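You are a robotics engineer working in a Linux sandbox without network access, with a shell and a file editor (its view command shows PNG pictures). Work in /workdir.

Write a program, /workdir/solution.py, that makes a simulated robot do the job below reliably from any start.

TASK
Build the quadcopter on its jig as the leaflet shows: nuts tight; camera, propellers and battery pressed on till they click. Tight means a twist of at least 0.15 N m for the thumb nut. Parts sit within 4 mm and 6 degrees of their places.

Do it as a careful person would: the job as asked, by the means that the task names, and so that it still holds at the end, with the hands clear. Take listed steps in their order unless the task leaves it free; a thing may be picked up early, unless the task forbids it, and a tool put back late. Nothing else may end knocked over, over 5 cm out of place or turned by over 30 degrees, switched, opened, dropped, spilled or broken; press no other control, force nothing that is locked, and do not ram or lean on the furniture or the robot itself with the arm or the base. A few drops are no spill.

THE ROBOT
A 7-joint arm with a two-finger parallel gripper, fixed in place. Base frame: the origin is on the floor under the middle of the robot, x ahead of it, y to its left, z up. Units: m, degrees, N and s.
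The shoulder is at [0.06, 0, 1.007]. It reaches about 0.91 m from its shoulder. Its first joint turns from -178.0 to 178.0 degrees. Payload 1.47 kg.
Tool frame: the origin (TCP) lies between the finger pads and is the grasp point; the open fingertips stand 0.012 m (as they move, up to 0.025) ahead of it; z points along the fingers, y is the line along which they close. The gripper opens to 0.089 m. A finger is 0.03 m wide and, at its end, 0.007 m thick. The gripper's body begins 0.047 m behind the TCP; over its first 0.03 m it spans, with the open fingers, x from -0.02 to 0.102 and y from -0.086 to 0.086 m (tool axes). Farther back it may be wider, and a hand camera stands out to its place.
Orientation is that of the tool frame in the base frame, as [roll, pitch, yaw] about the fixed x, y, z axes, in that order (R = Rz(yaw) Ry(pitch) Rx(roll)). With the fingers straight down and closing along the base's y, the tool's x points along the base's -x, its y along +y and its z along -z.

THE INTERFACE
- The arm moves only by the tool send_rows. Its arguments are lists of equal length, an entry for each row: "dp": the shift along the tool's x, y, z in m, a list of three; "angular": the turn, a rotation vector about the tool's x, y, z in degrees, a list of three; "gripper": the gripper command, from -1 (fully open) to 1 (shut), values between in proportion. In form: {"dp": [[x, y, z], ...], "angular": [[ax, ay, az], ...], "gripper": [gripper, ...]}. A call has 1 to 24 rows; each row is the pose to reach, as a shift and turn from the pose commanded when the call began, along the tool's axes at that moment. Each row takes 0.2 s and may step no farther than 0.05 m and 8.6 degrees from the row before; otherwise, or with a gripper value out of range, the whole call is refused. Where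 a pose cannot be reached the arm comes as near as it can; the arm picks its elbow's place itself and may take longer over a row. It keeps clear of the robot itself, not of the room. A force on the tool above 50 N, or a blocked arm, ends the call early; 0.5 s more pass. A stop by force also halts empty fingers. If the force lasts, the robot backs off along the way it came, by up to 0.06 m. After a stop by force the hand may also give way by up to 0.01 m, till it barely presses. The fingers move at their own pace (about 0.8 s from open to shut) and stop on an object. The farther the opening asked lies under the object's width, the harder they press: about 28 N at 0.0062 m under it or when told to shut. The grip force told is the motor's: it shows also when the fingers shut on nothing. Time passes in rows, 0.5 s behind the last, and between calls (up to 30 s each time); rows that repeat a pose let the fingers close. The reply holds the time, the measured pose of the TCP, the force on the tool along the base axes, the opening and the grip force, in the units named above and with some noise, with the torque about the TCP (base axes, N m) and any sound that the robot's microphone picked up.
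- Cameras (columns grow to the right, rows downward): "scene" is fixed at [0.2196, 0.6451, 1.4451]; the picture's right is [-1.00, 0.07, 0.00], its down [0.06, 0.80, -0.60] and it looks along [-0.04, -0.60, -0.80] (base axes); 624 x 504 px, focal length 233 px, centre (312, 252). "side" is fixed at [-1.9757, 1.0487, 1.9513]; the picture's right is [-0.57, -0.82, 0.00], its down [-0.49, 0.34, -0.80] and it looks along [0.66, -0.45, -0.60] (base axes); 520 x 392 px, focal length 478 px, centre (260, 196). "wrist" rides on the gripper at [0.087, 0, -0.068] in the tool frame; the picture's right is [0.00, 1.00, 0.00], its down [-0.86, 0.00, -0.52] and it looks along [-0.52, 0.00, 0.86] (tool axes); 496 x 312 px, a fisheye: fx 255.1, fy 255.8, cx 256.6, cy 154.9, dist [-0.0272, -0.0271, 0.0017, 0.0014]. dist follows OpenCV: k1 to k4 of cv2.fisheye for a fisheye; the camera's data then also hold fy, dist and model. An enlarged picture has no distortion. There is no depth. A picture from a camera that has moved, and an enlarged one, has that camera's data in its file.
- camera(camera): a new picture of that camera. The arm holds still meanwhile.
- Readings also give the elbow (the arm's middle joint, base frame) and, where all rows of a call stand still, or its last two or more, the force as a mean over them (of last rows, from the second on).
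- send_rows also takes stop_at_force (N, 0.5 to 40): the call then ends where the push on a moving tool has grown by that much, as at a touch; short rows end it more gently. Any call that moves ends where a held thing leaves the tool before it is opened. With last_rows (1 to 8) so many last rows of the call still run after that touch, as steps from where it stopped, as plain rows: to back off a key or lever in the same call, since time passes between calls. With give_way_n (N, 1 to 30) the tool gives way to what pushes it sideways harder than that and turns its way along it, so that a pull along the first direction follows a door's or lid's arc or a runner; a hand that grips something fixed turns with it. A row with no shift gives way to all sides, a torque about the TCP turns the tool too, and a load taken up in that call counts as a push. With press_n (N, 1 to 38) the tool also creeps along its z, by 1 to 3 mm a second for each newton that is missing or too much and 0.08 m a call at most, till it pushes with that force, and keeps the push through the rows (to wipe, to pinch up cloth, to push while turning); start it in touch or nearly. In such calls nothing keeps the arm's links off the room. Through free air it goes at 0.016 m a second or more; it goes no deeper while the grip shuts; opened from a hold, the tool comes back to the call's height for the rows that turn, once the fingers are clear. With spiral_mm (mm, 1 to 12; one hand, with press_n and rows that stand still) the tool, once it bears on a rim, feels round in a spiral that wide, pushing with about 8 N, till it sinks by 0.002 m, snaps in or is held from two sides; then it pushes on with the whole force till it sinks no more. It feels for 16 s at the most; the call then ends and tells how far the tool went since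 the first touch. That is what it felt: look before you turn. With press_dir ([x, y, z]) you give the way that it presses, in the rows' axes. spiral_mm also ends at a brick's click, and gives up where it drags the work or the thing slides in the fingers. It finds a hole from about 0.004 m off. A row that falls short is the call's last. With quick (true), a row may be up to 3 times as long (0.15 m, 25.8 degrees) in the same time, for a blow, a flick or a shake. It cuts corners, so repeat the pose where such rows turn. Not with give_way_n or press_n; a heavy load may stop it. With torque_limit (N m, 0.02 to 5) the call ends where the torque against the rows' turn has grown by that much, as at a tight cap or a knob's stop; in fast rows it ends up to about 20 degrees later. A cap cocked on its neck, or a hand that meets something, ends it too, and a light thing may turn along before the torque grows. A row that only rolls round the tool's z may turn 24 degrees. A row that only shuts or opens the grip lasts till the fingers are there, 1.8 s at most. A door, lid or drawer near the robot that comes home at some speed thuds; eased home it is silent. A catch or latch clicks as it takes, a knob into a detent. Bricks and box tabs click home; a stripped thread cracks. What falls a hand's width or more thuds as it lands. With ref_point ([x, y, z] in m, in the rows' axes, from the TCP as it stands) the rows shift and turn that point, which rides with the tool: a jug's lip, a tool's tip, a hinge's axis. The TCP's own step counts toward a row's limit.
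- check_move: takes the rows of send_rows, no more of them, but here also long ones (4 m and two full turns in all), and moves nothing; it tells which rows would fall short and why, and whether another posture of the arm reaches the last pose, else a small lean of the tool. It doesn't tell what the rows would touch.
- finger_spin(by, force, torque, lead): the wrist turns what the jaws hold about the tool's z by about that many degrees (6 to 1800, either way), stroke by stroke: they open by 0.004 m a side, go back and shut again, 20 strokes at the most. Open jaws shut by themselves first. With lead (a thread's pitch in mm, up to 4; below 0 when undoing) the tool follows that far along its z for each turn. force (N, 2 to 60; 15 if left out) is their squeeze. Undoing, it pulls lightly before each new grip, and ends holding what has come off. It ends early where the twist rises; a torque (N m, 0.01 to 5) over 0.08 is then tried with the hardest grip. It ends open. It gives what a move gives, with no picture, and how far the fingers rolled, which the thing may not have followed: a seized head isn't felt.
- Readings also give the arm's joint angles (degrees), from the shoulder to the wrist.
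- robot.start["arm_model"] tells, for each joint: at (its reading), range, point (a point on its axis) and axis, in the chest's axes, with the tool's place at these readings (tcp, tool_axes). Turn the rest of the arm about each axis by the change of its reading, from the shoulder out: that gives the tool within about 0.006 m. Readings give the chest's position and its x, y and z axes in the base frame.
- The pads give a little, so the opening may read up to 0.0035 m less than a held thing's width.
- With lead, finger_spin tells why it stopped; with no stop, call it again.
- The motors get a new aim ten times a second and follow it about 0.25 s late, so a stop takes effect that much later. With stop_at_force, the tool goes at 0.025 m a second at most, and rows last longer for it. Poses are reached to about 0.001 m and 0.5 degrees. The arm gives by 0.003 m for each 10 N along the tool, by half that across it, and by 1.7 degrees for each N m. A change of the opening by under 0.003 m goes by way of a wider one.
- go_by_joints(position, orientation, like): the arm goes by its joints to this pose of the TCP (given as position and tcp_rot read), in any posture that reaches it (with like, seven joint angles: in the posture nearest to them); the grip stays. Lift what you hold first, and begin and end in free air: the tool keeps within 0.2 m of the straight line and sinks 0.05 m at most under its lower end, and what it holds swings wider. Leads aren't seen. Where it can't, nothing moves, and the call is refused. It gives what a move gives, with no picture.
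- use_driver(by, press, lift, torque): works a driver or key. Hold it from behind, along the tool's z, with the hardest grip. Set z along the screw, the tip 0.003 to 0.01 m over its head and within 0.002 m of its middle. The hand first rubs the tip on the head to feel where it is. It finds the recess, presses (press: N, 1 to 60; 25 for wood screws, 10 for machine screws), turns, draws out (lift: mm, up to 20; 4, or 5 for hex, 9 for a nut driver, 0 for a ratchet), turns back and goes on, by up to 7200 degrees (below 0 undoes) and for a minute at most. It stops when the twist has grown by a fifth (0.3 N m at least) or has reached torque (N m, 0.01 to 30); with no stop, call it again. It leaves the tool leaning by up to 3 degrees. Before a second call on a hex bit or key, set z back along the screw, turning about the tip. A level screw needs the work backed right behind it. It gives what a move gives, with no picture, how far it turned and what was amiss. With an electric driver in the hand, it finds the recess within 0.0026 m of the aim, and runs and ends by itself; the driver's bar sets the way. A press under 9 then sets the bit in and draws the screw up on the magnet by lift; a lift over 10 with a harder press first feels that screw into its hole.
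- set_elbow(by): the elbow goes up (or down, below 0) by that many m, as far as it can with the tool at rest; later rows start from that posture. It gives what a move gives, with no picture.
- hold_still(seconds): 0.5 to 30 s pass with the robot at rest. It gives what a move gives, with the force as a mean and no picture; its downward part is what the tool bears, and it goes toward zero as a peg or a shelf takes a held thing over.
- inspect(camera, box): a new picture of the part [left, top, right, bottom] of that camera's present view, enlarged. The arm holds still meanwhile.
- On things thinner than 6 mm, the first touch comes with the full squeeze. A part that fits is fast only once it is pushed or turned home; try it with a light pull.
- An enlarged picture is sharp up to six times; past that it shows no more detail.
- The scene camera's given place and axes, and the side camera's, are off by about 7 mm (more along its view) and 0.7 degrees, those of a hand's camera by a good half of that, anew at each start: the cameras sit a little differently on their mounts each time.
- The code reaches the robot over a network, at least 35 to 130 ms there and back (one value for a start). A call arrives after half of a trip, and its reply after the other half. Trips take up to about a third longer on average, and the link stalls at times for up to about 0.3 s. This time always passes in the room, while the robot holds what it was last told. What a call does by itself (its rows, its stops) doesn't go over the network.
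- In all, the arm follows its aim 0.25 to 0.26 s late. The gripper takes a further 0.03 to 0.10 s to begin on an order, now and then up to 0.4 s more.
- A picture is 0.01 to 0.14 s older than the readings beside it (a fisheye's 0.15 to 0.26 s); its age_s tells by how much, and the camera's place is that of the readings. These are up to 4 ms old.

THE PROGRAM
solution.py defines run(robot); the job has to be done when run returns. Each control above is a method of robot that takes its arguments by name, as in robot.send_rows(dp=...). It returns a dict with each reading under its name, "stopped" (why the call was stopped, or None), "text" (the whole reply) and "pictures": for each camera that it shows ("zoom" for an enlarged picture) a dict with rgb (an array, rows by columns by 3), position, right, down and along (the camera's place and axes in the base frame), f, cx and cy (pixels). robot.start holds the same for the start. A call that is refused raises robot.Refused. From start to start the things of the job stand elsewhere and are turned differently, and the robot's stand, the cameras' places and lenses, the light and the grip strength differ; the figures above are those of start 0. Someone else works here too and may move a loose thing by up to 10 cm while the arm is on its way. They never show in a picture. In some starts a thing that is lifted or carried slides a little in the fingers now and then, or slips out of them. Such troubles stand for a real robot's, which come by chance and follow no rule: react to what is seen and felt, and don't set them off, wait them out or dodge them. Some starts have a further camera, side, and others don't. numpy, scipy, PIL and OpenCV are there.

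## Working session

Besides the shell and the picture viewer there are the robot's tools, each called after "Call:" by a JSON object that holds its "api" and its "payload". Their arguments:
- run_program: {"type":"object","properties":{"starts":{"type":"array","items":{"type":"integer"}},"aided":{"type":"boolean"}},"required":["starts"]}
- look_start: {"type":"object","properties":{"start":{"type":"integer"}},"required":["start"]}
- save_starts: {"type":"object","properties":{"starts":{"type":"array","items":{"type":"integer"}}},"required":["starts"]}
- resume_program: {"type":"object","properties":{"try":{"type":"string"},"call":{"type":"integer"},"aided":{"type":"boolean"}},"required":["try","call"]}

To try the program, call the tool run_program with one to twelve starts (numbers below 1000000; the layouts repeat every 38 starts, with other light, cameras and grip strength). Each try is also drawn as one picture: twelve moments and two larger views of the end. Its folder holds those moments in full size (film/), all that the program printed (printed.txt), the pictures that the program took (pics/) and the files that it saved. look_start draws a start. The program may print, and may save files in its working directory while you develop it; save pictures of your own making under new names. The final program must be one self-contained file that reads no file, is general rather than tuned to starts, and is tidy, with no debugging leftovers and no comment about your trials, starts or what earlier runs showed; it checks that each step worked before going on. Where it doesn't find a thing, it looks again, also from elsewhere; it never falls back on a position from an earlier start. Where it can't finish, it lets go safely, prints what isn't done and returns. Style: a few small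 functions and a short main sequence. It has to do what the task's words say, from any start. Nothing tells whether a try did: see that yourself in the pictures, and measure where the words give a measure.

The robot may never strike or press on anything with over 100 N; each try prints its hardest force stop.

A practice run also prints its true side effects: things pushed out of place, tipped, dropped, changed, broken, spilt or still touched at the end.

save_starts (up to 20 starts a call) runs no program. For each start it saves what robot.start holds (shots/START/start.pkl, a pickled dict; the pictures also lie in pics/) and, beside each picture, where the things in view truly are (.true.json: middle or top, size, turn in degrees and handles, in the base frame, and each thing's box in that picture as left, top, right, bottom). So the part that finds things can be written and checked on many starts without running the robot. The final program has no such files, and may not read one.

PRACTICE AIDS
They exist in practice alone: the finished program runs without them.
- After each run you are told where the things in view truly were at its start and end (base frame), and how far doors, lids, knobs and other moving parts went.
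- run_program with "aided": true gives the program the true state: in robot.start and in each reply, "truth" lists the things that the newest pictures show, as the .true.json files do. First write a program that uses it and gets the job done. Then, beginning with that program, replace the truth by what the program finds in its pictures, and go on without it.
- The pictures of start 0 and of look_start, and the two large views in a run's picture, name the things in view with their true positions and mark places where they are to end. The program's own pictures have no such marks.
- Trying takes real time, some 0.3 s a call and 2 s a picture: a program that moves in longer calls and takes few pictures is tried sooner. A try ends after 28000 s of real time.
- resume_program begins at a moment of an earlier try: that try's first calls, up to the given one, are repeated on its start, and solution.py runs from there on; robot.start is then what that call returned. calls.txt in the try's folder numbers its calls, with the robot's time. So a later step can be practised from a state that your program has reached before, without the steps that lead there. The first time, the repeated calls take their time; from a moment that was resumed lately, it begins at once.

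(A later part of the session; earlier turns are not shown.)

```bash
cd /workdir && ls && cat tmp/dev.py && wc -l src/*.py
```

```text
build.py
pics
runs
shots
solution.py
src
start0
tmp
# ---- development logging
import sys,pickle,time,base64,zlib,traceback,resource,builtins
np.set_printoptions(precision=2,suppress=True,linewidth=200)
KINDS={k.name:k for k in [JIG,*CARDS,*SEARCH_ORDER]}
class D: stept=0; patience=750; calls=0; t=0; pics=0; log=None; job=None; truth=None; sheet=[]; n=0; limit=16; t0=time.time(); views=[]
def log(*a): builtins.print('%4d %6.1f'%(D.calls,D.t),*a,file=D.log,flush=True)
def print(*a):
    log('!!',*a); builtins.print(D.calls,*a); D.n+=1
    if D.n>D.limit: raise KeyboardInterrupt
class Spy:
    def __init__(s,r): s.r=r; s.start=r.start; s.Refused=r.Refused
    def __getattr__(s,name):
        def f(**k):
            try: r=getattr(s.r,name)(**k)
            except Exception as e: log('REFUSED',name,e); raise
            D.calls+=1; D.t=r.get('time_s',D.t); o={a:b for a,b in k.items() if a not in('dp','angular','gripper','press_dir')}
            if D.stept and D.t-D.stept>D.patience: log('TOO LONG'); raise KeyboardInterrupt
            if r.get('truth'): D.truth=r['truth']
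            if name in('inspect','camera'): D.pics+=1; return r
            extra=[l for l in r['text'].splitlines() if not re.match(r'(time_s|position|tcp_rot|ft_force|moment|opening|grip_force|joint angles|elbow|chest|joints allow|mean force)',l)]
            log('  .',name[:9],len(k.get('dp',())),o if name!='go_by_joints' else '','z%.1f'%(r['position'][2]*1000),'j%.0f,%.0f,%.0f'%tuple(r['joint angles'][k] for k in (0,1,6)),'F',r['ft_force'],'M',r['moment'],'o%.1f'%(r['opening']*1000),'g%.0f'%r['grip_force'],'STOP '+r['stopped'].replace('the force on the tool changed by as much as was asked','touch').replace("; the commanded pose now lies on the row's line, as far along as the tool got",'').replace('stopped in ','')[:110] if r['stopped'] else '',' | '.join(e for e in extra if not e.startswith('stopped in'))[:300])
            return r
        return f
def ps(T): return '%s %s'%(T[:3,3].round(2),turn_of(T).round(1))
def over(v,items,label):
    im=(255*(v.rgb/255.)**.7).astype(np.uint8)
    for sh,T in items:
        k,out,ci,co=sh.outline(carry(inv(T),v.eye))
        for u in v.project(sh.points[k],T)[::2]:
            if abs(u).max()<5000: cv2.circle(im,(int(u[0]*16),int(u[1]*16)),10,(0,255,0),-1,cv2.LINE_AA,4)
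    cv2.putText(im,'%d %s'%(v.index,label),(4,16),0,.55,(255,0,255),2); cv2.imwrite('v%03d.jpg'%v.index,im[...,::-1],[1,88])
def wrapm(cls,name,after=None,before=None):
    f=getattr(cls,name)
    def g(s,*a,**k):
        b=before(s,*a,**k) if before else None; r=f(s,*a,**k)
        if after: after(s,r,b,*a,**k)
        return r
    setattr(cls,name,g)
def things_of(sc): return [(t.kind.name,t.T.copy(),t.loose,t.parked) for t in sc.things]
def _pic(s,r,b,*a): D.last=r
wrapm(Arm,'picture',_pic)
def _snap(s,v,b,*a,**k):
    v.index=D.pics; D.view=v; p=dict(D.last); p['rgb']=cv2.imencode('.png',p['rgb'])[1]
    h=D.job.hands
    pickle.dump(dict(picture=p,gains=v.gains,T=v.T,mount=s.arm.mount,tool=s.arm.T,opening=s.arm.opening,things=things_of(s.scene) if s.scene else [],held=(h.thing.kind.name,h.held) if h.thing else None,call=D.calls),open('p%03d.pkl'%v.index,'wb'))
wrapm(Eyes,'snap',_snap)
def tru(t):
    tr=D.truth['things'] if isinstance(D.truth,dict) else D.truth
    if not tr: return ''
    x=min(tr,key=lambda x:np.linalg.norm(np.array(x['centre'])*1000-t.middle)); d=np.array(x['centre'])*1000-t.middle
    return 'TRUE d%s t%s'%(d.round(1),x.get('tilt')) if np.linalg.norm(d)<20 else ''
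def desc(t): return '%s fit%.2f at%s t%.0f %s'%(t.kind.name,getattr(t,'fit',0),carry(inv(D.job.scene.jig.T),t.middle).round(),tilt_of(t.T),tru(t))
def _upd(s,r,b,views,*a,**k):
    for v in views: over(v,[(t.shape,t.T) for t in s.things if t.kind not in CARDS and v.shows(t.skin).any()],'update')
    now=set(s.things)
    for t in now-set(b): log('   + found',desc(t))
    for t in set(b)-now: log('   - lost',desc(t))
wrapm(Scene,'update',_upd,lambda s,*a,**k:list(s.things))
wrapm(Eyes,'find',lambda s,r,b,*a:log('find',desc(r[0]),[v.index for v in r[1]]))
wrapm(Eyes,'calibrate',lambda s,r,b,*a:(log('calibrated',ps(inv(HAND_CAMERA)@s.arm.mount),ps(s.scene.jig.T)),[over(v,[(JIG.shape,s.scene.jig.T)],'cal') for v in r]))
wrapm(Scene,'confirm',lambda s,r,b,t,vs,v:(log('confirm',r,v.index,ps(inv(b)@t.T)),over(v,[(t.shape,t.T)],'confirm')),lambda s,t,*a:t.T.copy())
def gs(g):
    h,l=heading_and_lean(g.G); pl=(pose(turn=(0,0,-h))@pose(l))[:3,3]
    return 'w%.0f m%.2f drop%.1f pitch%.0f roll%.0f tip%s'%(g.faces.width,g.merit,g.drop,pl[1],pl[0],carry(g.G,(0,0,tip_reach(g.faces.width))).round(1))
wrapm(Hands,'pick',None,lambda s,t,g,*a:log('pick',t.kind.name,gs(g),'to',carry(inv(s.scene.jig.T),g.goal[:3,3]).round()))
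def heldinfo(s,b):
    P=s.grip.frame[:3,3]; o=''
    for T,f in s.fits: H=inv(s.arm.T)@T; o+=' | %.2f d%s r%s'%(f,(carry(H,P)-carry(b,P)).round(1),turn_of(H@inv(b)).round(1))
    return o+' '+tru(Thing(s.thing.kind,s.part))
wrapm(Hands,'measure_held',lambda s,r,b,*a:(log('held',D.view.index,'%.2f'%r,heldinfo(s,b)),over(D.view,[(s.thing.shape,s.arm.T@s.held)],'held')),lambda s,*a:s.held.copy())
wrapm(Hands,'insert',lambda s,r,b,goal,*a:log('inserted',ps(inv(goal)@s.arm.T@s.held)))
wrapm(Hands,'feel_to',lambda s,r,b,*a:log('   left %.1f'%r))
def save(job,name):
    sc=job.scene
    pickle.dump(dict(call=D.calls,things=things_of(sc),gains=job.eyes.gains,mount=job.arm.mount,frame=sc.backdrop.frame,
      heights=sc.backdrop.heights.astype(np.int16),clear=sc.clear.heights.astype(np.int16),grip=job.arm.grip),open(name,'wb'))
D.seen=set()
def _do(s):
    n=min(set(range(len(STEPS)))-set(s.built))
    if n not in D.seen: D.seen.add(n); D.stept=D.t; log('==== STEP',n,STEPS[n].kind.name,'real %.0f cpu %.0f mem %.0f'%(time.time()-D.t0,time.process_time(),resource.getrusage(0).ru_maxrss/1e3)); save(s,'state%02d.pkl'%n)
def _done(s,r,b):
    if not r: return
    n,t=list(s.built.items())[-1]; step=STEPS[n]; log('BUILT',t.kind.name,min((ps(inv(s.seat(step)@W)@t.T) for W in sorted(t.kind.twins,key=lambda W:np.abs(s.seat(step)@W-t.T).sum())[:1])),tru(t))
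wrapm(Job,'advance',_done,_do)
wrapm(Job,'check_frame',lambda s,r,b:log('frame',sorted(s.built)))
wrapm(Hands,'turn_nut',lambda s,r,b,by,*a:log('turned %.0f of %.0f'%(r,by),a,'M %.2f'%s.arm.twist))
wrapm(Hands,'tighten',lambda s,r,b,*a:log('TIGHT',r),lambda s,*a:setattr(D,'stept',D.t))
wrapm(Hands,'shove',None,lambda s,t,a,w:log('SHOVE',desc(t),w,heading_and_lean(a)))
wrapm(Hands,'rub',lambda s,r,b,*a:log('rub',a,(s.arm.T-b)[:3,3].round(1)),lambda s,*a:s.arm.T)
wrapm(Hands,'lower',lambda s,r,b,goal,step:log('lowered',r,'%.1f'%s.height_over(goal)))
wrapm(Arm,'unfold',lambda s,r,b,*a:log('UNFOLD',b,s.reply['joint angles']),lambda s,*a:s.reply['joint angles'])
def _final(s):
    if not s.scene or s.hands.thing or len(s.built)<14: return
    try:
        for k in (12,13):
            t=s.built[k]; vs=s.eyes.two_looks(t.middle,40); log('final nut',ps(inv(s.seat(STEPS[k]))@shifted(s.seat(STEPS[k]),(refine(t.shape,t.T,vs,FREE,s.scene.around(t))[0]-s.seat(STEPS[k]))[:3,3])),tru(t))
        for v in s.eyes.two_looks(carry(s.scene.jig.T,(0,0,30)),135): over(v,[],'end'); log('end picture',v.index)
    except Trouble as e: log(e)
wrapm(Job,'withdraw',None,_final)
wrapm(Eyes,'survey',lambda s,r,b:(log('==== CLEAR',[desc(t) for t in s.scene.in_the_way()],'missing',[k.name for k in SEARCH_ORDER if s.scene.missing(k)]),save(D.job,'stateC.pkl')))
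wrapm(Scene,'seated',lambda s,r,b,t,v,*a:(log('check',t.kind.name,r,'%.2f %.2f'%s.check[1:],ps(inv(b)@s.check[0]),D.view.index,tru(t)),[over(w,[(t.shape,s.check[0])],'seat') for w in v]),lambda s,t,*a:t.T.copy())
wrapm(Hands,'set_down',lambda s,r,b,*a:log('parked',desc(s.scene.things[-1])))
def _init(s,r,b,*a): D.job=s
wrapm(Job,'__init__',_init)
_run=run
def run(robot):
    D.log=open('out.txt','w'); robot=Spy(robot); D.truth=robot.start.get('truth')
    try: _run(robot)
    except (Exception,KeyboardInterrupt): log(traceback.format_exc()); builtins.print(traceback.format_exc()[-120:])
    log('END real %.0f cpu %.0f'%(time.time()-D.t0,time.process_time()))
   212 src/a_geom.py
   169 src/b_parts.py
   286 src/c_arm.py
   256 src/d_vision.py
   294 src/e_bench.py
   172 src/f_grips.py
   406 src/g_hands.py
   171 src/h_job.py
  1966 total
```

```bash
cd /workdir && cat src/g_hands.py
```

```text
# ---------------------------------------------------------------- looking

def viewpoints(point, far, centred):
    """Tool poses from which the hand camera sees the point from this far, and its lines of sight."""
    offsets = [(0, -3)] if centred else itertools.product((-17, 0, 17), (-14, -3))
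    heading, pitch, right, down = np.array([(h, p, *o) for o in offsets for h in ALL_ROUND for p in range(-20, 46, 8)], float).T
    tools = pointing_down(heading) @ pose(turn=np.outer(pitch, (0, 1, 0)))
    rays = unit(np.column_stack([np.tan(np.radians(right)), np.tan(np.radians(down)), np.ones(len(right))]))
    cameras = tools @ HAND_CAMERA
    rays = np.einsum("nij,nj->ni", cameras[:, :3, :3], rays)
    return shifted(tools, point - rays * far - cameras[:, :3, 3]), rays


def angle_to(rays, way):
    return np.degrees(np.arccos(np.clip(rays @ way, -1, 1)))


class Eyes:
    """The hand camera, and the scene that it has found."""

    def __init__(self, arm):
        self.arm, self.scene, self.gains = arm, None, None

    def snap(self, point, half, holding=False):
        """A view of what lies within half of the point, from where the hand is."""
        camera = self.arm.T @ self.arm.mount
        picture = self.arm.picture(point + half * np.array([[a, b, 0] for a, b in CORNERS]) @ camera[:3, :3].T)
        view = View(picture, camera, white_balance(picture) if self.gains is None else self.gains)
        view.in_front = [(finger_solids(self.arm.opening), self.arm.T)]
        if not holding:
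            view.hidden |= view.mask(*view.in_front[0])
        return view

    def look(self, point, half, far, slant=0, beside=None, roll=None, centred=False):
        """Go where the point is seen at this slant, or from beside another view, and take a view."""
        room = self.scene.room()
        tools, rays = viewpoints(point, far, centred)
        fine, stretch, rolls = posture(tools)
        cost = (np.abs(rolls - (posture(self.arm.T)[2] if roll is None else roll)) / 6 + np.abs(angle_to(rays, -UP) - slant)
                + np.linalg.norm((tools - self.arm.T)[:, :3, 3], axis=1) / 45 + np.maximum(stretch - 600, 0) / 10)
        if beside:
            cost += 2 * np.abs(angle_to(rays, unit(point - beside.eye)) - 35)
        usable = np.flatnonzero(fine & (np.abs(rolls) < 165))
        usable = usable[room.wide.gap(tools[usable], np.vstack([BODY_POINTS, finger_points(FULL_OPEN)])) > 12]
        for k in usable[np.argsort(cost[usable])][:8]:
            if self.arm.route(tools[k], room, opening=FULL_OPEN):
                self.arm.travel(tools[k], room, opening=FULL_OPEN)
                return self.snap(point, half)
        return None

    def two_looks(self, point, half):
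        far = max(185, 1.9 * half)
        first = self.look(point, half, far, 10) or self.look(point, half, 1.5 * far, 20)
        return list(filter(None, [first, first and self.look(point, half, far, 30, beside=first)]))

    def overview(self):
        """Find the jig from the fixed camera, go over it, and return its pose and a wide view of the bench."""
        for attempt in range(6):
            picture = self.arm.robot.camera(camera="scene")["pictures"]["scene"]
            jig, score = find_jig(View(picture, camera_pose(picture), white_balance(picture)))
            if score < 0.5:
                jig, score = find_jig(self.snap(carry(self.arm.T @ HAND_CAMERA, (0, 0, 400)), 600))
            if score > 0.5:
                tools, rays = viewpoints(jig[:3, 3], 480, True)
                fine, _, rolls = posture(tools)
                self.arm.unfold(tools[np.argmin(angle_to(rays, -UP) + np.abs(rolls) / 6 + 999 * ~fine)])
                wide = self.snap(jig[:3, 3], 700)
                jig, score = find_jig(wide)
                if score > 0.5:
                    self.gains = wide.gains
                    return jig, wide
            inward = (SHOULDER - self.arm.T[:3, 3]) * [0.15, 0.15, 0] * (attempt < 2)
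            self.arm.line(shifted(self.arm.T, inward))
            self.arm.line(shifted(pointing_down(bearing(self.arm.T[:3, 3]) + 50 * attempt - 130), self.arm.T[:3, 3]), rest=2)
        raise Trouble("the jig was not found")

    def calibrate(self, wide):
        """Fit the jig and the camera's place on the hand to views from all round, and return them."""
        jig = self.scene.jig
        views = [self.look(jig.middle, 115, far, slant, roll=roll, centred=True) for roll, slant, far in
                 ((0, 5, 300), (-70, 42, 200), (-140, 12, 190), (-140, 48, 250), (-60, 5, 180), (0, 48, 210),
                  (60, 5, 180), (140, 48, 250), (140, 12, 190), (70, 42, 200))]
        views = list(filter(None, views))
        before = views[0].T.copy()
        jig.T, _ = refine(JIG.shape, jig.T, views, LEVEL, reaches=(30, 22, 16))
        jig.T, found = refine(JIG.shape, jig.T, views, LEVEL, reaches=(16, 12, 10, 7, 5, 4, 3, 3, 2, 2, 2), mount=5)
        if found < 0.3:
            raise Trouble("the jig could not be measured")
        correction = inv(before) @ views[0].T
        self.arm.mount, wide.T[:] = self.arm.mount @ correction, wide.T @ correction
        return views

    def tiles(self, scatter=0):
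        """Views that cover the bench around the jig."""
        spots = [carry(self.scene.jig.T, RANDOM.normal((x, y * way, 0), (scatter, scatter, 0)))
                 for x, way in ((140, 1), (-30, -1), (-215, 1)) for y in range(-360, 361, 180)]
        return list(filter(None, [self.look(spot, 160, 330, centred=True) for spot in spots
                                  if self.scene.clear.under(spot) < self.scene.table + 50]))

    def survey(self):
        """Find the jig, the cards, the surroundings and the loose parts."""
        jig, wide = self.overview()
        self.scene = Scene(jig, [wide])
        views, jig = self.calibrate(wide)[:1], self.scene.jig.T
        wides = [wide, *filter(None, [self.look(carry(jig, (60, 230 * side, 0)), 480, 430, centred=True) for side in SIGNS])]
        self.scene = Scene(jig, wides)
        views += self.tiles()
        self.scene = Scene(jig, wides + views)
        self.scene.update(views)
        self.scene.chart(wides + views)
        self.scene.forget_clutter()
        return True

    def study(self, thing):
        """Measure the thing and its neighbours from close by; the views, or None if it is not there."""
        for _ in range(3):
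            middle = thing.middle
            views = self.two_looks(middle, thing.shape.radius + 42)
            self.scene.update(views, afresh=thing)
            if thing not in self.scene.things:
                return None
            if np.linalg.norm(thing.middle - middle) < 25:
                return views
        return None

    def find(self, kind, thing=None):
        """A loose part of this kind, freshly measured, and the views of it; looks round for it if need be."""
        for attempt in range(5):
            if thing not in self.scene.things:
                thing = min(self.scene.loose(kind), key=self.scene.burden, default=None)
            if thing:
                views = self.study(thing)
                if views:
                    return thing, views
                self.scene.update(self.two_looks(thing.middle, 150 + 10 * attempt))
            else:
                self.scene.update(self.tiles(35))
        raise Trouble(f"no {kind.name} was found")

    def trace(self, thing):
        """Look for a dropped part along the way from the hand back to where it was picked up."""
        here = self.arm.T[:3, 3]
        for x, y, _ in np.linspace(here, thing.middle, int(np.linalg.norm(here - thing.middle) / 140) + 2):
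            if self.scene.missing(thing.kind):
                self.scene.update(self.two_looks(np.array([x, y, self.scene.table + 10]), 125))


# ---------------------------------------------------------------- handling

STROKE = 150  # the wrist turns a nut between minus and plus this angle
RUN_DOWN = 1800  # the turn that takes a nut from the start of its thread to just over the top plate
TIGHT = 0.24  # N m, with a margin for the noise of the readings
ROUND_NUT = 34


def squared(faces):
    """The frame of two faces, in the tool's, once the pads have pressed them flat against themselves."""
    axis = np.cross(faces[:3, 1] * np.sign(faces[1, 1]), (0, 1, 0))
    return pose(faces[:3, 3], unit(axis) * math.degrees(math.asin(np.linalg.norm(axis)))) @ shifted(faces, -faces[:3, 3])


def wound_back(tool):
    """The turn about the upright that leaves the wrist a whole stroke to go from this tool pose."""
    return 5 * np.argmin(np.abs(posture(turned(tool, np.arange(0, 360, 5)))[2] + STROKE))


def nut_grip(seat, heading):
    """The tool's pose round a nut that is at its seat, or a few threads over it."""
    return shifted(pointing_down(heading), carry(seat, (0, 0, 6.8 + tip_reach(24))))


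class Hands:
    """Picks parts up and puts them down, by eye and by touch."""

    def __init__(self, arm, eyes):
        self.arm, self.eyes = arm, eyes
        self.thing = self.grip = self.held = self.width = self.dropped = None

    @property
    def scene(self):
        return self.eyes.scene

    @property
    def part(self):
        """The pose of the part that is held."""
        return self.arm.T @ self.held

    def height_over(self, goal):
        """How high the spot where the part is held stands over its place at the goal."""
        return (carry(self.part, self.grip.frame[:3, 3]) - carry(goal, self.grip.frame[:3, 3]))[2]

    def feel_to(self, tool, force=4.0, step=1.6):
        """Go slowly to the tool pose or to a touch, and tell how much of the way is left."""
        self.arm.line(tool, step=step, stop_at_force=force)
        return (inv(self.arm.T) @ tool)[2, 3] / max(-tool[2, 2], 0.5)

    def pick(self, thing, grip, views):
        arm, scene = self.arm, self.scene
        arm.travel(thing.T @ grip.G @ at(z=-32), scene.room(), opening=grip.faces.width + 2 * PLAY)
        if not scene.confirm(thing, views, self.eyes.snap(thing.middle, thing.shape.radius + 15)):
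            raise Trouble(f"the {thing.kind.name} has moved")
        tool = thing.T @ grip.G
        arm.creep(tool @ at(z=-14), 2, stop_at_force=5)
        if self.feel_to(tool @ at(z=0.8), 3) > 3.2:
            arm.line(arm.T @ at(z=-30))
            raise Trouble(f"the fingers met something at the {thing.kind.name}")
        arm.fingers(0)
        if not -4.5 < arm.opening - grip.faces.width < 2.5:
            self.let_go(grip.faces.width)
            raise Trouble(f"the {thing.kind.name} was not caught")
        faces = inv(grip.G) @ grip.frame
        faces = shifted(faces, (inv(arm.T) @ thing.T @ grip.frame - faces)[:3, 3] * [1, 0, 1])
        self.thing, self.grip, self.width = thing, grip, arm.opening
        self.held = (squared(faces) if grip.faces.height > 7 else faces) @ inv(grip.frame)
        scene.things.remove(thing)
        arm.line(shifted(arm.T, 12 * UP), step=4)

    def let_go(self, width=0):
        self.arm.relax()
        self.arm.fingers(max(width, self.arm.opening) + 2 * PLAY)
        self.arm.line(self.arm.T @ at(z=-14), step=5)
        self.arm.line(shifted(self.arm.T, 18 * UP), rest=1)
        self.thing = None

    def check_hold(self):
        if self.thing and self.arm.opening < max(self.width - max(2.5, 0.2 * self.width), 1):
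            self.dropped, self.thing = self.thing, None
            raise Trouble(f"the {self.dropped.kind.name} slipped out of the fingers")

    def measure_held(self):
        """Measure how the part sits between the fingers, and tell how far it has slid there."""
        shape, expected = self.thing.shape, self.part
        view = self.eyes.snap(carry(expected, shape.middle), shape.radius + 14, holding=True)
        pads = carry(expected, self.grip.frame[:3, 3])
        sight = unit(pads - view.eye)
        fit = functools.partial(refine, shape, views=[view], pivot=from_axes(
            np.cross(self.arm.T[:3, 1], sight), self.arm.T[:3, 1], sight, pads))
        T, found = fit(expected, spread=(0.5, 0.3, 0.2, 1, 1.5, 0.7), reaches=(7, 5, 3, 2))
        slid, best = max((fit(shifted(expected, -down * UP), spread=(5, 0.6, 2, 6, 8, 4), reaches=(24, 16, 10, 7, 5, 3, 2))
                          for down in (0, 7)), key=lambda f: f[1])
        self.fits = (T, found), (slid, best)
        seen = np.linalg.norm(view.project(shape.skin, slid) - view.project(shape.skin, T), axis=1).mean()
        if best > found + 0.08 and seen / view.f * np.linalg.norm(pads - view.eye) > 0.6:
            T = slid
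        self.held = inv(self.arm.T) @ T
        return np.linalg.norm(carry(T, self.grip.frame[:3, 3]) - pads)

    def bring(self, goal, above):
        """Carry the part to stand still this far over its goal, and tell how far it slid on the way."""
        load = carry(self.held, self.thing.shape.skin)
        try:
            self.arm.travel(shifted(goal, above * UP) @ inv(self.held), self.scene.room(), load)
        finally:
            self.check_hold()
        return self.measure_held()

    def place_for_held(self):
        """The best parking place that the part can be taken to as it is held."""
        self.thing.T, room = self.part, self.scene.room()
        for ways in ways_to_lie(self.thing):
            goals, costs = parking_places(self.thing, self.scene, ways, 150)
            tools = goals @ inv(self.held)
            gaps = hand_gap(room, tools, round(self.width))
            costs = costs + ease(tools) + np.where(gaps > -5, np.maximum(-gaps, 0) / 3, np.inf)
            if np.isfinite(costs).any():
                return goals[np.argmin(costs)]
        raise Trouble(f"there is no place to put the {self.thing.kind.name} down")

    def set_down(self, goal=None):
        """Put the part down on a free place, or on another if it meets something there."""
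        thing = self.thing
        for attempt in range(3):
            goal = self.place_for_held() if attempt or goal is None else goal
            if self.bring(goal, 14) > 2.5:
                goal = self.place_for_held()
                self.bring(goal, 14)
            tool = goal @ inv(self.held)
            self.feel_to(shifted(tool, -3 * UP), 2.5)
            if self.height_over(goal) < 3.5 - min(hand_gap(self.scene.room(), tool, round(self.width)), 0):
                break
            self.scene.avoid(carry(goal, thing.shape.skin))
        thing.T, thing.parked = goal, True
        self.let_go()
        self.scene.things.append(thing)

    def shove(self, thing, start, way):
        """Push a part along with the shut fingers."""
        arm = self.arm
        arm.travel(shifted(start, 28 * UP), self.scene.room(), opening=1)
        arm.line(shifted(start, 7 * UP), step=4, stop_at_force=3)
        if self.feel_to(shifted(start, -1.7 * UP), 3, 0.8) < 4:
            arm.line(shifted(arm.T, UP))
            arm.line(shifted(arm.T, way), step=4, stop_at_force=6)
            thing.T = shifted(thing.T, 0.6 * (arm.T - start)[:3, 3] * [1, 1, 0])
        arm.line(shifted(arm.T, 30 * UP - 0.1 * way), step=5)

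    def rub(self, radius):
        """Slide the part round in a spiral under a light push, so that it drops past the edge that it has caught on."""
        arm, t = self.arm, np.linspace(0, 1, 23)[1:]
        arm.line(shifted(arm.aim, -1.4 * UP))
        way = radius * np.minimum(0.25 + 0.85 * t, 8 * (1 - t)) * np.exp(2j * np.pi * (3 * t + RANDOM.random()))
        poses = turned(arm.aim, 0.7 * RANDOM.choice(SIGNS) * np.sin(4 * np.pi * t))
        arm.follow(shifted(poses, np.column_stack([way.real, way.imag, 0 * t])), stop_at_force=5)
        arm.relax()

    def lower(self, goal, step):
        """Let the part down its guides by touch, and tell whether it has got to its seat."""
        radius = 1.6
        for _ in range(8):
            left = self.height_over(goal) - (self.grip.drop or -1.5)
            if left > 0:
                self.feel_to(shifted(self.arm.aim, -left * UP), 3, 0.6)
            self.check_hold()
            height = self.height_over(goal)
            if height <= max(step.snug, self.grip.drop + 2):
                return np.linalg.norm((self.part @ self.grip.frame - goal @ self.grip.frame)[:2, 3]) < 3.5
            if radius > 3.2:
                break
            on_top = height > step.guided - 2
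            self.rub(radius if on_top else 1.6)
            radius += 0.7 * on_top
        return False

    def insert(self, goal, step):
        """Take the part into its seat; it stays in the fingers."""
        arm, name = self.arm, step.kind.name
        slid = self.bring(goal, step.guided + 7)
        for _ in range(2):
            if slid > (1.5 if step.kind.shape.radius < 20 else 5):
                raise Trouble(f"the {name} slid in the fingers")
            tool = goal @ inv(self.held)
            arm.line(shifted(tool, (step.guided + 7) * UP), rest=1, stop_at_force=4)
            arm.creep(shifted(tool, (step.guided + 2) * UP), stop_at_force=4)
            if self.lower(goal, step):
                return
            arm.relax()
            arm.line(shifted(arm.aim, (step.guided + 7 - self.height_over(goal)) * UP), step=2, rest=2)
            slid = self.measure_held()
        raise Trouble(f"the {name} does not go into its seat")

    def press_home(self, goal):
        """Press the part on till it clicks and let go; if it has not clicked then, press on it with the shut fingertips."""
        arm, top = self.arm, carry(goal, (0, 0, self.thing.shape.high[2] + tip_reach(0)))
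        for force in 9, 14:
            if not arm.clicked:
                self.feel_to(shifted(arm.T, -(4 + force / 3) * UP), force)
        self.let_go()
        for force in 10, 17, 25:
            if not arm.clicked:
                tool = shifted(pointing_down(bearing(arm.T[:3, 0])), top)
                arm.fingers(0)
                arm.line(shifted(tool, 7 * UP), step=5, stop_at_force=4)
                self.feel_to(shifted(tool, -(3 + force / 3) * UP), force, 1)
                arm.line(shifted(tool, 15 * UP), step=4)

    def go_to_nut(self, seat):
        tool = nut_grip(seat, wound_back(nut_grip(seat, 0)))
        self.arm.travel(shifted(tool, 22 * UP), self.scene.room(), opening=ROUND_NUT)
        if self.feel_to(tool, step=2.5) > 3:
            self.arm.line(shifted(tool, 30 * UP))
            raise Trouble("the fingers met something at a nut")

    def take_nut(self, seat, wrist):
        """Let go of the nut, turn the wrist to this angle, and take the nut again."""
        arm = self.arm
        arm.fingers(ROUND_NUT)
        arm.roll(wrist - arm.wrist, 23)
        arm.line(nut_grip(seat, bearing(arm.T[:3, 0])), step=3, rest=1)
        arm.fingers(0)

    def turn_nut(self, by, step, twist):
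        """Turn the nut on under a light push, by this much or up to this twist, and tell how far it went."""
        arm, wrist = self.arm, self.arm.wrist
        arm.line(shifted(arm.aim, -np.clip(1.2 - arm.force[2] / 3.3, 0, 1.5) * UP))
        return arm.wrist - wrist if arm.roll(by, step, torque_limit=twist) else by

    def run_down(self, seat):
        """Run the nut that is held down its post, till it stands just over the top plate, and let go."""
        left = RUN_DOWN
        for stroke in range(9):
            if left > 30:
                if stroke:
                    self.take_nut(seat, -STROKE)
                left -= self.turn_nut(min(STROKE - self.arm.wrist, left), 23, 0.2)
        self.let_go()

    def run_up(self, seat):
        """Unscrew a nut till it lies loose on its post."""
        self.go_to_nut(seat)
        for _ in range(9):
            self.take_nut(seat, STROKE)
            self.arm.roll(-STROKE - self.arm.wrist, 23)
        self.let_go()

    def tighten(self, seat):
        """Turn a nut on till it resists right after a fresh grip, and tell whether it was that tight already."""
        self.go_to_nut(seat)
        for stroke in range(8):
            self.take_nut(seat, -STROKE)
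            if self.turn_nut(min(STROKE - self.arm.wrist, 300), 13, max(TIGHT - 0.007 * stroke, 0.2)) < 45:
                self.let_go()
                return stroke == 0
        self.let_go()
        raise Trouble("a nut does not get tight")
```

```bash
cd /workdir && cat src/h_job.py src/b_parts.py
```

```text
# ---------------------------------------------------------------- the job

class Job:
    """The leaflet's steps, and the clearing up that they need."""

    def __init__(self, robot):
        self.arm = Arm(robot)
        self.eyes = Eyes(self.arm)
        self.hands = Hands(self.arm, self.eyes)
        self.built, self.shaken = {}, False

    @property
    def scene(self):
        return self.eyes.scene

    def seat(self, step):
        """Where the step's part belongs, going by the part that carries it."""
        frame = self.scene.jig.T @ ON_JIG
        if step.host is None:
            return frame
        host, back = self.built[step.host], inv(STEPS[step.host].seat)
        return min(host.T @ host.kind.twins @ back, key=lambda T: angle_between(T, frame)) @ step.seat

    def park(self, thing, views, depth=0):
        """Stand a loose part on a free place, or first one that keeps the fingers from it; failing that, shove it."""
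        upper = self.scene.lying_on(thing)
        if upper and depth < 3:
            return self.park(*self.eyes.find(upper.kind, upper), depth + 1)
        grip = parking_grip(thing, self.scene)
        if grip:
            self.hands.pick(thing, grip, views)
            return self.hands.set_down(grip.goal)
        for other in self.scene.neighbours(thing) if depth < 3 else ():
            if parking_grip(thing, self.scene, other):
                return self.park(*self.eyes.find(other.kind, other), depth + 1)
        shove = best_shove(thing, self.scene)
        if not shove:
            raise Trouble(f"the fingers cannot get at the {thing.kind.name}")
        return self.hands.shove(thing, *shove)

    def clear_jig(self, step):
        """Park the parts that lie in the way, but for one that this step can take straight from there."""
        for _ in range(12):
            things = sorted((t for t in self.scene.in_the_way() if t.tries < 3), key=lambda t: (t.kind is step.kind, t.tries))
            if not things or (len(things) == 1 and things[0].kind is step.kind):
                return
            thing, views = self.eyes.find(things[0].kind, things[0])
            if thing in self.scene.in_the_way():
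                thing.tries += 1
                self.park(thing, views)
                thing.tries -= 1

    def check_seat(self, thing, goal):
        """Whether the part is seen to sit in its seat, at a first look or at a second and more searching one."""
        if self.scene.seated(thing, self.eyes.two_looks(thing.middle, thing.shape.radius + 15)):
            return True
        return self.eyes.study(thing) and thing.kind.apart(thing.T, goal) < 2 and abs(thing.T - goal)[2, 3] < 1.8

    def check_frame(self):
        """Measure the bottom plate and the arms anew while they lie open; what has left its seat counts as loose again."""
        for number in sorted(self.built) if len(self.built) <= FRAME else ():
            thing = self.built[number]
            thing.loose = True
            if 0 in self.built and self.check_seat(thing, self.seat(STEPS[number])):
                thing.loose = False
            else:
                del self.built[number]
        self.shaken = False

    def put_in(self, thing, goal, step):
        """Put the part that is held into its seat, make it fast if the step asks for that, and check the result."""
        self.arm.clicked, self.shaken = False, True
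        if step.fix == "screw":
            goal = turned(goal, wound_back(goal @ inv(self.hands.held)))
        self.hands.insert(goal, step)
        if step.fix == "screw":
            self.hands.run_down(goal)
        elif step.fix == "click":
            self.hands.press_home(goal)
        else:
            self.hands.let_go()
        thing.T = goal
        self.scene.things.append(thing)
        if not (self.arm.clicked if step.fix == "click" else self.check_seat(thing, goal)):
            if step.fix == "screw":
                self.hands.run_up(goal)
            raise Trouble(f"the {thing.kind.name} is not in its seat")
        thing.loose = self.shaken = False

    def fit(self, step):
        """Bring the step's part to its seat and return it, or only make it easier to get at."""
        if step.kind in PROPELLERS.values():
            motor = self.built[step.host]
            self.scene.seated(motor, self.eyes.two_looks(carry(motor.T, (-10, 0, 15)), 45), 5)
        thing, views = self.eyes.find(step.kind)
        goals = self.seat(step) @ step.kind.twins
        thing.tries += 1
        crowd = self.scene.neighbours(thing, 25)
        if crowd and thing.tries % 3 == 0:
            return self.park(*self.eyes.find(crowd[0].kind, crowd[0]))
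        grip = best_grip(thing, goals, np.zeros(len(goals)), self.scene.room(thing), step)
        if self.scene.lying_on(thing) or not grip or (grip.merit < 0.2 and not thing.parked):
            self.park(thing, views)
            thing.tries -= 1
            return None
        self.hands.pick(thing, grip, views)
        self.put_in(thing, grip.goal, step)
        return thing

    def recover(self):
        """After a mishap, put down what is still held, look for what was dropped, and check what may have been moved."""
        if self.hands.thing:
            self.hands.set_down()
        if self.hands.dropped:
            thing, self.hands.dropped = self.hands.dropped, None
            self.eyes.trace(thing)
        if self.shaken:
            self.check_frame()

    def advance(self):
        """Have one go at the first step that is not done, and tell whether it is done now."""
        self.recover()
        number = min(set(range(len(STEPS))) - set(self.built))
        self.clear_jig(STEPS[number])
        thing = self.fit(STEPS[number])
        if thing:
            self.built[number], self.shaken = thing, len(self.built) + 1 == FRAME
        return bool(thing)

    def build(self, count):
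        """Work through the leaflet till this many parts are fitted, and tell whether they are."""
        for _ in range(count + 10):
            if len(self.built) < count and not self.keep_trying(self.advance, 14):
                break
        return len(self.built) == count

    def tighten_nuts(self):
        """Tighten the nuts by turns, so that the stack stays level, till one is found tight again."""
        seats = [thing.T for thing in self.built.values() if thing.kind is NUT]
        return any(self.hands.tighten(seats[turn % 2]) and turn > 1 for turn in range(1, 7))

    def keep_trying(self, action, count):
        """Repeat the action till it tells that it has worked, this many times at the most."""
        for _ in range(count):
            try:
                if action():
                    return True
            except (Trouble, self.arm.robot.Refused) as trouble:
                print(trouble)
        return False

    def withdraw(self):
        """Lower whatever is still held till it touches, let go, and take the hand clear."""
        if self.hands.thing:
            self.hands.feel_to(shifted(self.arm.T, -150 * UP), 3)
            self.hands.let_go()
        self.arm.line(shifted(self.arm.T, 90 * UP), rest=2)
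        return True


def run(robot):
    job = Job(robot)
    tight = job.keep_trying(job.eyes.survey, 3) and job.build(STACK) and job.keep_trying(job.tighten_nuts, 3)
    if tight:
        job.build(len(STEPS))
    job.keep_trying(job.withdraw, 2)
    undone = [step.kind.name for number, step in enumerate(STEPS) if number not in job.built]
    if undone:
        print("not done:", ", ".join(undone + ["tightening the nuts"] * (not tight)))


# ---------------------------------------------------------------- the kit (x to the front, z up from a part's underside)

SIGNS = (-1, 1)
CORNERS = list(itertools.product(SIGNS, SIGNS))
ALL_ROUND = range(0, 360, 15)
ACROSS, ALONG = (0, 180), (90, 270)

# Two opposite faces: their middle, the headings they run along, their distance, length and height,
# how much they are liked for a grip, and how far past them the fingertips may reach.
Faces = namedtuple("Faces", "middle headings width length height merit past", defaults=[0, 4])


class Kind:
    """A sort of thing: its shape, the colour it is found by, where it may be held, how many turns leave it the same,
    how else it may lie, how unsteadily, the colour of its base, from what lean it rights itself, and which other
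    poses look much the same."""

    def __init__(self, name, solids, key, faces=(), turns=1, rests=(), loose=1.0, ground=None, rights=20, alike=()):
        self.name, self.shape, self.key, self.faces = name, Shape(solids), key, faces
        self.loose, self.ground, self.rights, self.alike = loose, ground, rights, [np.eye(4), *alike]
        self.rests = [np.eye(4)] * max(2 * len(rests), 1) + [pose(turn=turn) for turn in rests]
        self.twins = pose(turn=np.outer(np.arange(turns) * 360 / turns, UP))

    def unrest(self, poses):
        """A small penalty for leaning away from the ways in which the thing lies by itself."""
        ups = np.array([R[2, :3] for R in self.rests])
        if len(self.twins) > 2:
            off = np.abs(np.arccos(np.clip(poses[:, 2, 2:3], -1, 1)) - np.arccos(ups[:, 2]))
        else:
            off = np.arccos(np.clip(poses[:, 2, :3] @ ups.T, -1, 1))
        return (0.07 * off + 0.3 * np.maximum(off - 0.45, 0) + 0.02 * (1 - ups[:, 2])).min(1)

    def apart(self, A, B):
        """How far the points of the thing lie apart in two poses, on average."""
        points = self.shape.skin[::5]
        return np.linalg.norm(carry(A @ self.twins, points) - carry(B, points), axis=2).mean(1).min()


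class Thing:
    def __init__(self, kind, T, loose=True):
        self.kind, self.shape, self.T, self.loose = kind, kind.shape, T, loose
        self.parked, self.tries = False, 0

    @property
    def middle(self):
        return carry(self.T, self.shape.middle)

    @property
    def skin(self):
        return carry(self.T, self.shape.skin)


def wall(colour, x, y, yaw, length, thickness, z0, z1, lead):
    """A guide wall whose inner face stands at x, y and has a lead-in at its top."""
    section = (0, z0), (thickness, z0), (thickness, z1), (lead, z1), (0, z1 - 1.3 * lead)
    return Solid(colour, carry(at(x, y, 0, yaw), [(u, s * length / 2, z) for s in SIGNS for u, z in section]))


def board(name, colour, extras):
    solids = [block(colour, 0, 0, 41, 41, 3.2, 4.8, r=3), *extras,
              *[block("any", 0, 18 * s, 16, 5, 4.8, 8) for s in SIGNS],
              *[disc("brass", 15.25 * a, 15.25 * b, 7.5, 0, 8) for a, b in CORNERS],
              *[hole(15.25 * a, 15.25 * b, 4.5, 8) for a, b in CORNERS]]
    return Kind(name, solids, colour, [Faces((0, 0, 4.5), ACROSS, 41, 34, 3)], loose=0.5,
                alike=[at(yaw=yaw) for yaw in (90, 180, 270)])


def motor_arm(colour):
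    solids = [block("black", -50.2, 0, 80.5, 14, 0, 6, r=2), disc("black", 0, 0, 27.6, 0, 6),
              disc("steel", 0, 0, 22, 6, 9.4), disc(colour, 0, 0, 24, 9.4, 20.1, bevel=0.8),
              disc("steel", 0, 0, 4, 22, 30, bevel=0.8), block("white", -47.5, 0, 5, 8, 6, 8.5),
              hole(-84.5, 0, 4.3, 6), hole(-66.5, 0, 4.3, 6)]
    faces = [Faces((x, 0, 3), ACROSS, 14, 40, 6, (-60 - x) / 100) for x in (-33, -46, -60)]
    faces += [Faces((0, 0, 14.5), ALL_ROUND, 24, 2, 10, -0.3)]
    return Kind(f"{colour} motor arm", solids, colour, faces, rests=[(95, 0, 0), (-95, 0, 0)], rights=34)


def propeller(colour, pitch):
    outline = (5, 2.5), (10, 4.8), (16, 6.6), (23, 7.5), (30, 7.1), (37, 6.3), (43, 5), (48, 2)
    blade = carry(pose((0, 0, 4.4), (pitch, 0, 0)), [(x, a * y, b / 2) for x, y in outline for a, b in CORNERS])
    solids = [disc(colour, 0, 0, 13.9, 0, 8.6), hole(0, 0, 5.4, 8.6),
              Solid(colour, blade), Solid(colour, blade * [-1, -1, 1])]
    faces = [Faces((0, 0, 4.3), ACROSS, 14, 2, 8.6, past=-1.8), *[Faces((24 * s, 0, 2.4), ACROSS, 14, 2, 2, -1.2) for s in SIGNS]]
    return Kind(f"{colour} propeller", solids, colour, faces, turns=2)


JIG = Kind("jig", [
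    block("grey", 6, 0, 195, 195, -8, 0, bevel=0.5), block("blue", 11, 0, 122, 40, 0, 9.5),
    patch("yellow", [(88, 15.6), (88, -15.6), (101.8, 0)], 0),
    wall("blue", 80.4, 0, 0, 24, 4, 0, 14.7, 1.5), wall("blue", -58.4, 0, 180, 24, 4, 0, 14.7, 1.5),
    *[wall("blue", 8 + 58 * a, 29.4 * b, 90 * b, 10, 4, 0, 14.7, 1.5) for a, b in CORNERS],
    *[disc("blue", 66 * a, 76 * b, 22, 0, 12.5, bevel=0.4) for a, b in CORNERS]], "blue", loose=0, ground="grey")
CARDS = [
    Kind("arm card", [
        block("tan", 0, 0, 270, 255, 0, 6),
        *[disc("black", x, 65 * s, 3.3, 6, 14) for x in (-100, -35) for s in SIGNS],
        *[block("black", x, 65 * s + y, 10, width, 6, 15.5) for x in (40, 105) for s in SIGNS
          for y, width in ((-22, 6), (38, 20))]], "tan", loose=0),
    Kind("plate card", [
        block("tan", 0, 0, 309, 247, 0, 6),
        *[disc("black", 125, y, 4, 6, 15) for y in (-95, -45, 15, 75)],
        *[block("black", x, y, 8, width, 6, 15.3) for x in (-107, -43) for y, width in ((-89.5, 40), (-3.5, 28), (77, 26))],
        *[block("tan", 52, y, 22, 22, 6, 12) for y in (-92, -20)]], "tan", loose=0)]

BOTTOM = Kind("bottom plate", [
    block("black", 11, 0, 138, 58, 0, 3, r=7.5),
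    *[disc("steel", x * a, y * b, 3, 3, 8.6, bevel=0.6) for x, y in ((12, 11), (23.55, 24.8)) for a, b in CORNERS],
    *[disc("steel", 44 * s, 0, 5, 3, 49, bevel=1) for s in SIGNS],
    *[wall("orange", 68, 9.9 * s, 90 * s, 18, 2.7, 3, 10.8, 1) for s in SIGNS],
    *[wall("orange", 68 + 10.2 * s, 0, 90 - 90 * s, 18, 1.7, 3, 7.8, 0.8) for s in SIGNS]], "orange",
    [*[Faces((x, 0, 1.5), ACROSS, 58, 40, 3, -abs(x - 11) / 100) for x in (11, -8, 32)],
     Faces((44, 0, 31), ALL_ROUND, 5, 2, 34, -0.5), Faces((-44, 0, 31), ALL_ROUND, 5, 2, 34, -0.8)])
CLAMP = Kind("clamp plate", [
    block("grey", 0, 0, 108, 44, 0, 3, r=5.2), *[hole(44 * s, 0, 5.6, 3) for s in SIGNS],
    *[disc("steel", 15.25 * a, 15.25 * b, 3, 3, 21.8, bevel=1) for a, b in CORNERS]], "grey",
    [*[Faces((x, 0, 1.5), ACROSS, 44, 40, 3, -abs(x) / 100) for x in (0, -18, 18, -34, 34)],
     *[Faces((15.25 * s, 0, 12), ACROSS, 33.5, 2, 16, -0.6) for s in SIGNS],
     *[Faces((0, 15.25 * s, 12), ALONG, 33.5, 2, 16, -0.6) for s in SIGNS]], turns=2)
TOP = Kind("top plate", [
    block("black", 0, 0, 116, 42, 0, 3, r=7.2), *[hole(44 * s, 0, 5.7, 3) for s in SIGNS],
    *[wall("orange", 0, 15.35 * s, 90 * s, 36, 3.1, 3, 9, 1.2) for s in SIGNS],
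    *[wall("orange", 27.35 * s, 0, 90 - 90 * s, 20, 3.1, 3, 6.5, 1) for s in SIGNS]], "orange",
    [Faces((0, 0, 1.5), ACROSS, 42, 40, 3), Faces((0, 0, 6), ACROSS, 37, 36, 6, -0.3)], turns=2)
SPEED_BOARD = board("speed controller", "green", [
    disc("navy", 0, 0, 7, 0, 13.7).moved(pose((-19.8, 0, 4.8), (0, -90, 0))),
    *[block("black", 9 * a, 6 * b, 5.7, 4.5, 4.8, 5.7) for a in (-1, 0, 1) for b in (-1.5, -0.5, 0.5, 1.5)]])
FLIGHT_BOARD = board("flight controller", "purple", [
    block("black", -4, 0, 12.2, 12.2, 4.8, 5.8), block("steel", 6, 0, 4, 4, 4.8, 4.85),
    patch("steel", [(7.8, 6.3), (7.8, -6.3), (16.2, 0)], 4.8)])
ARMS = {colour: motor_arm(colour) for colour in ("yellow", "red")}
PROPELLERS = {"yellow": propeller("yellow", -20), "red": propeller("red", 20)}
CAMERA = Kind("camera", [
    block("white", 0, 0, 18, 19, 0, 20, r=0.9, bevel=0.5, under=0.5),
    disc("black", 0, 0, 12.2, 8, 18, bevel=0.5).moved(pose((0, 0, 12.6), (0, 90, 0)))], "white",
    [Faces((0, 0, 10), ACROSS, 19, 16, 18), Faces((4.5, 0, 12.6), ALONG, 27, 8, 9, -0.6)],
    rests=[(90, 0, 0), (-90, 0, 0), (180, 0, 0), (0, -90, 0)],
    alike=[at(z=10) @ pose(turn=(angle, 0, 0)) @ at(z=-10) for angle in (90, 180, 270)])
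SLEEVE = Kind("sleeve", [disc("teal", 0, 0, 11.9, 0, 23.8), hole(0, 0, 6.7, 23.8)], "teal",
              [Faces((0, 0, 12), ALL_ROUND, 12, 2, 23)], turns=12, rests=[(90, 0, 0)], rights=8)
NUT = Kind("thumb nut", [
    disc("gold", 0, 0, 13.5, 0, 4.2), disc("gold", 0, 0, 23.8, 4.2, 13), hole(0, 0, 5.7, 13), hole(0, 0, 7.2, -0.02)], "gold",
    [Faces((0, 0, 8.6), ALL_ROUND, 24, 2, 8.6, past=-2)], turns=12, rests=[(50, 0, 0), (90, 0, 0), (180, 0, 0)],
    alike=[at(z=17.2) @ FLIP])
BATTERY = Kind("battery", [block("blue", 0, 0, 54, 30, 0, 23.6, r=2, bevel=1.2, under=1.2)], "blue",
               [Faces((0, 0, 12), ACROSS, 30, 48, 20), Faces((0, 0, 12), ALONG, 54, 26, 20, -0.3)], turns=2)

# The leaflet's steps: a part's seat on the bottom plate, the step whose part carries it, how far it is guided there,
# from how high it may slide home by itself, how high it may stand before it is made fast, how that is done,
# and how near to which spot on its length the fingers have to hold it.
Step = namedtuple("Step", "kind seat host guided drop snug fix near", defaults=[0, 2.2, None, (0, 99)])
ON_JIG = at(z=9.5)
MOTORS = [(colour, at(66.3 * a, 75.8 * b, 3, math.degrees(math.atan2(13.8 * b, 11.55 * a))))
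          for colour, a, b in (("yellow", -1, -1), ("red", -1, 1), ("red", 1, -1), ("yellow", 1, 1))]
STEPS = [Step(BOTTOM, at(), None, 5.2),
         *[Step(ARMS[colour], seat, 0, 5.6, near=(-60, 20)) for colour, seat in MOTORS],
         Step(CLAMP, at(z=9), 0, 40, 4, 9),
         Step(SPEED_BOARD, at(z=12), 5, 19, 3, 6),
         Step(FLIGHT_BOARD, at(z=20), 5, 11, 3, 5),
         Step(CAMERA, at(68, 0, 3), 0, 7.8, 0, 3.5, "click", (0, 7)),
         *[Step(SLEEVE, at(44 * s, 0, 12), 0, 37, 12, 16) for s in SIGNS],
         Step(TOP, at(z=36), 0, 13, 3, 5),
         *[Step(NUT, at(44 * s, 0, 39), 0, 10, 0, 7, "screw", (0, 1.5)) for s in SIGNS],
         *[Step(PROPELLERS[colour], seat @ at(z=22), 1 + k, 8, 0, 4, "click", (0, 7)) for k, (colour, seat) in enumerate(MOTORS)],
         Step(BATTERY, at(z=39), 11, 6, 0, 3, "click", (0, 7))]
FRAME, STACK = 5, 14  # how many steps there are up to the last arm, and up to the last nut
SEARCH_ORDER = [SPEED_BOARD, FLIGHT_BOARD, BOTTOM, TOP, BATTERY, SLEEVE, *PROPELLERS.values(), *ARMS.values(), NUT,
                CLAMP, CAMERA]
```

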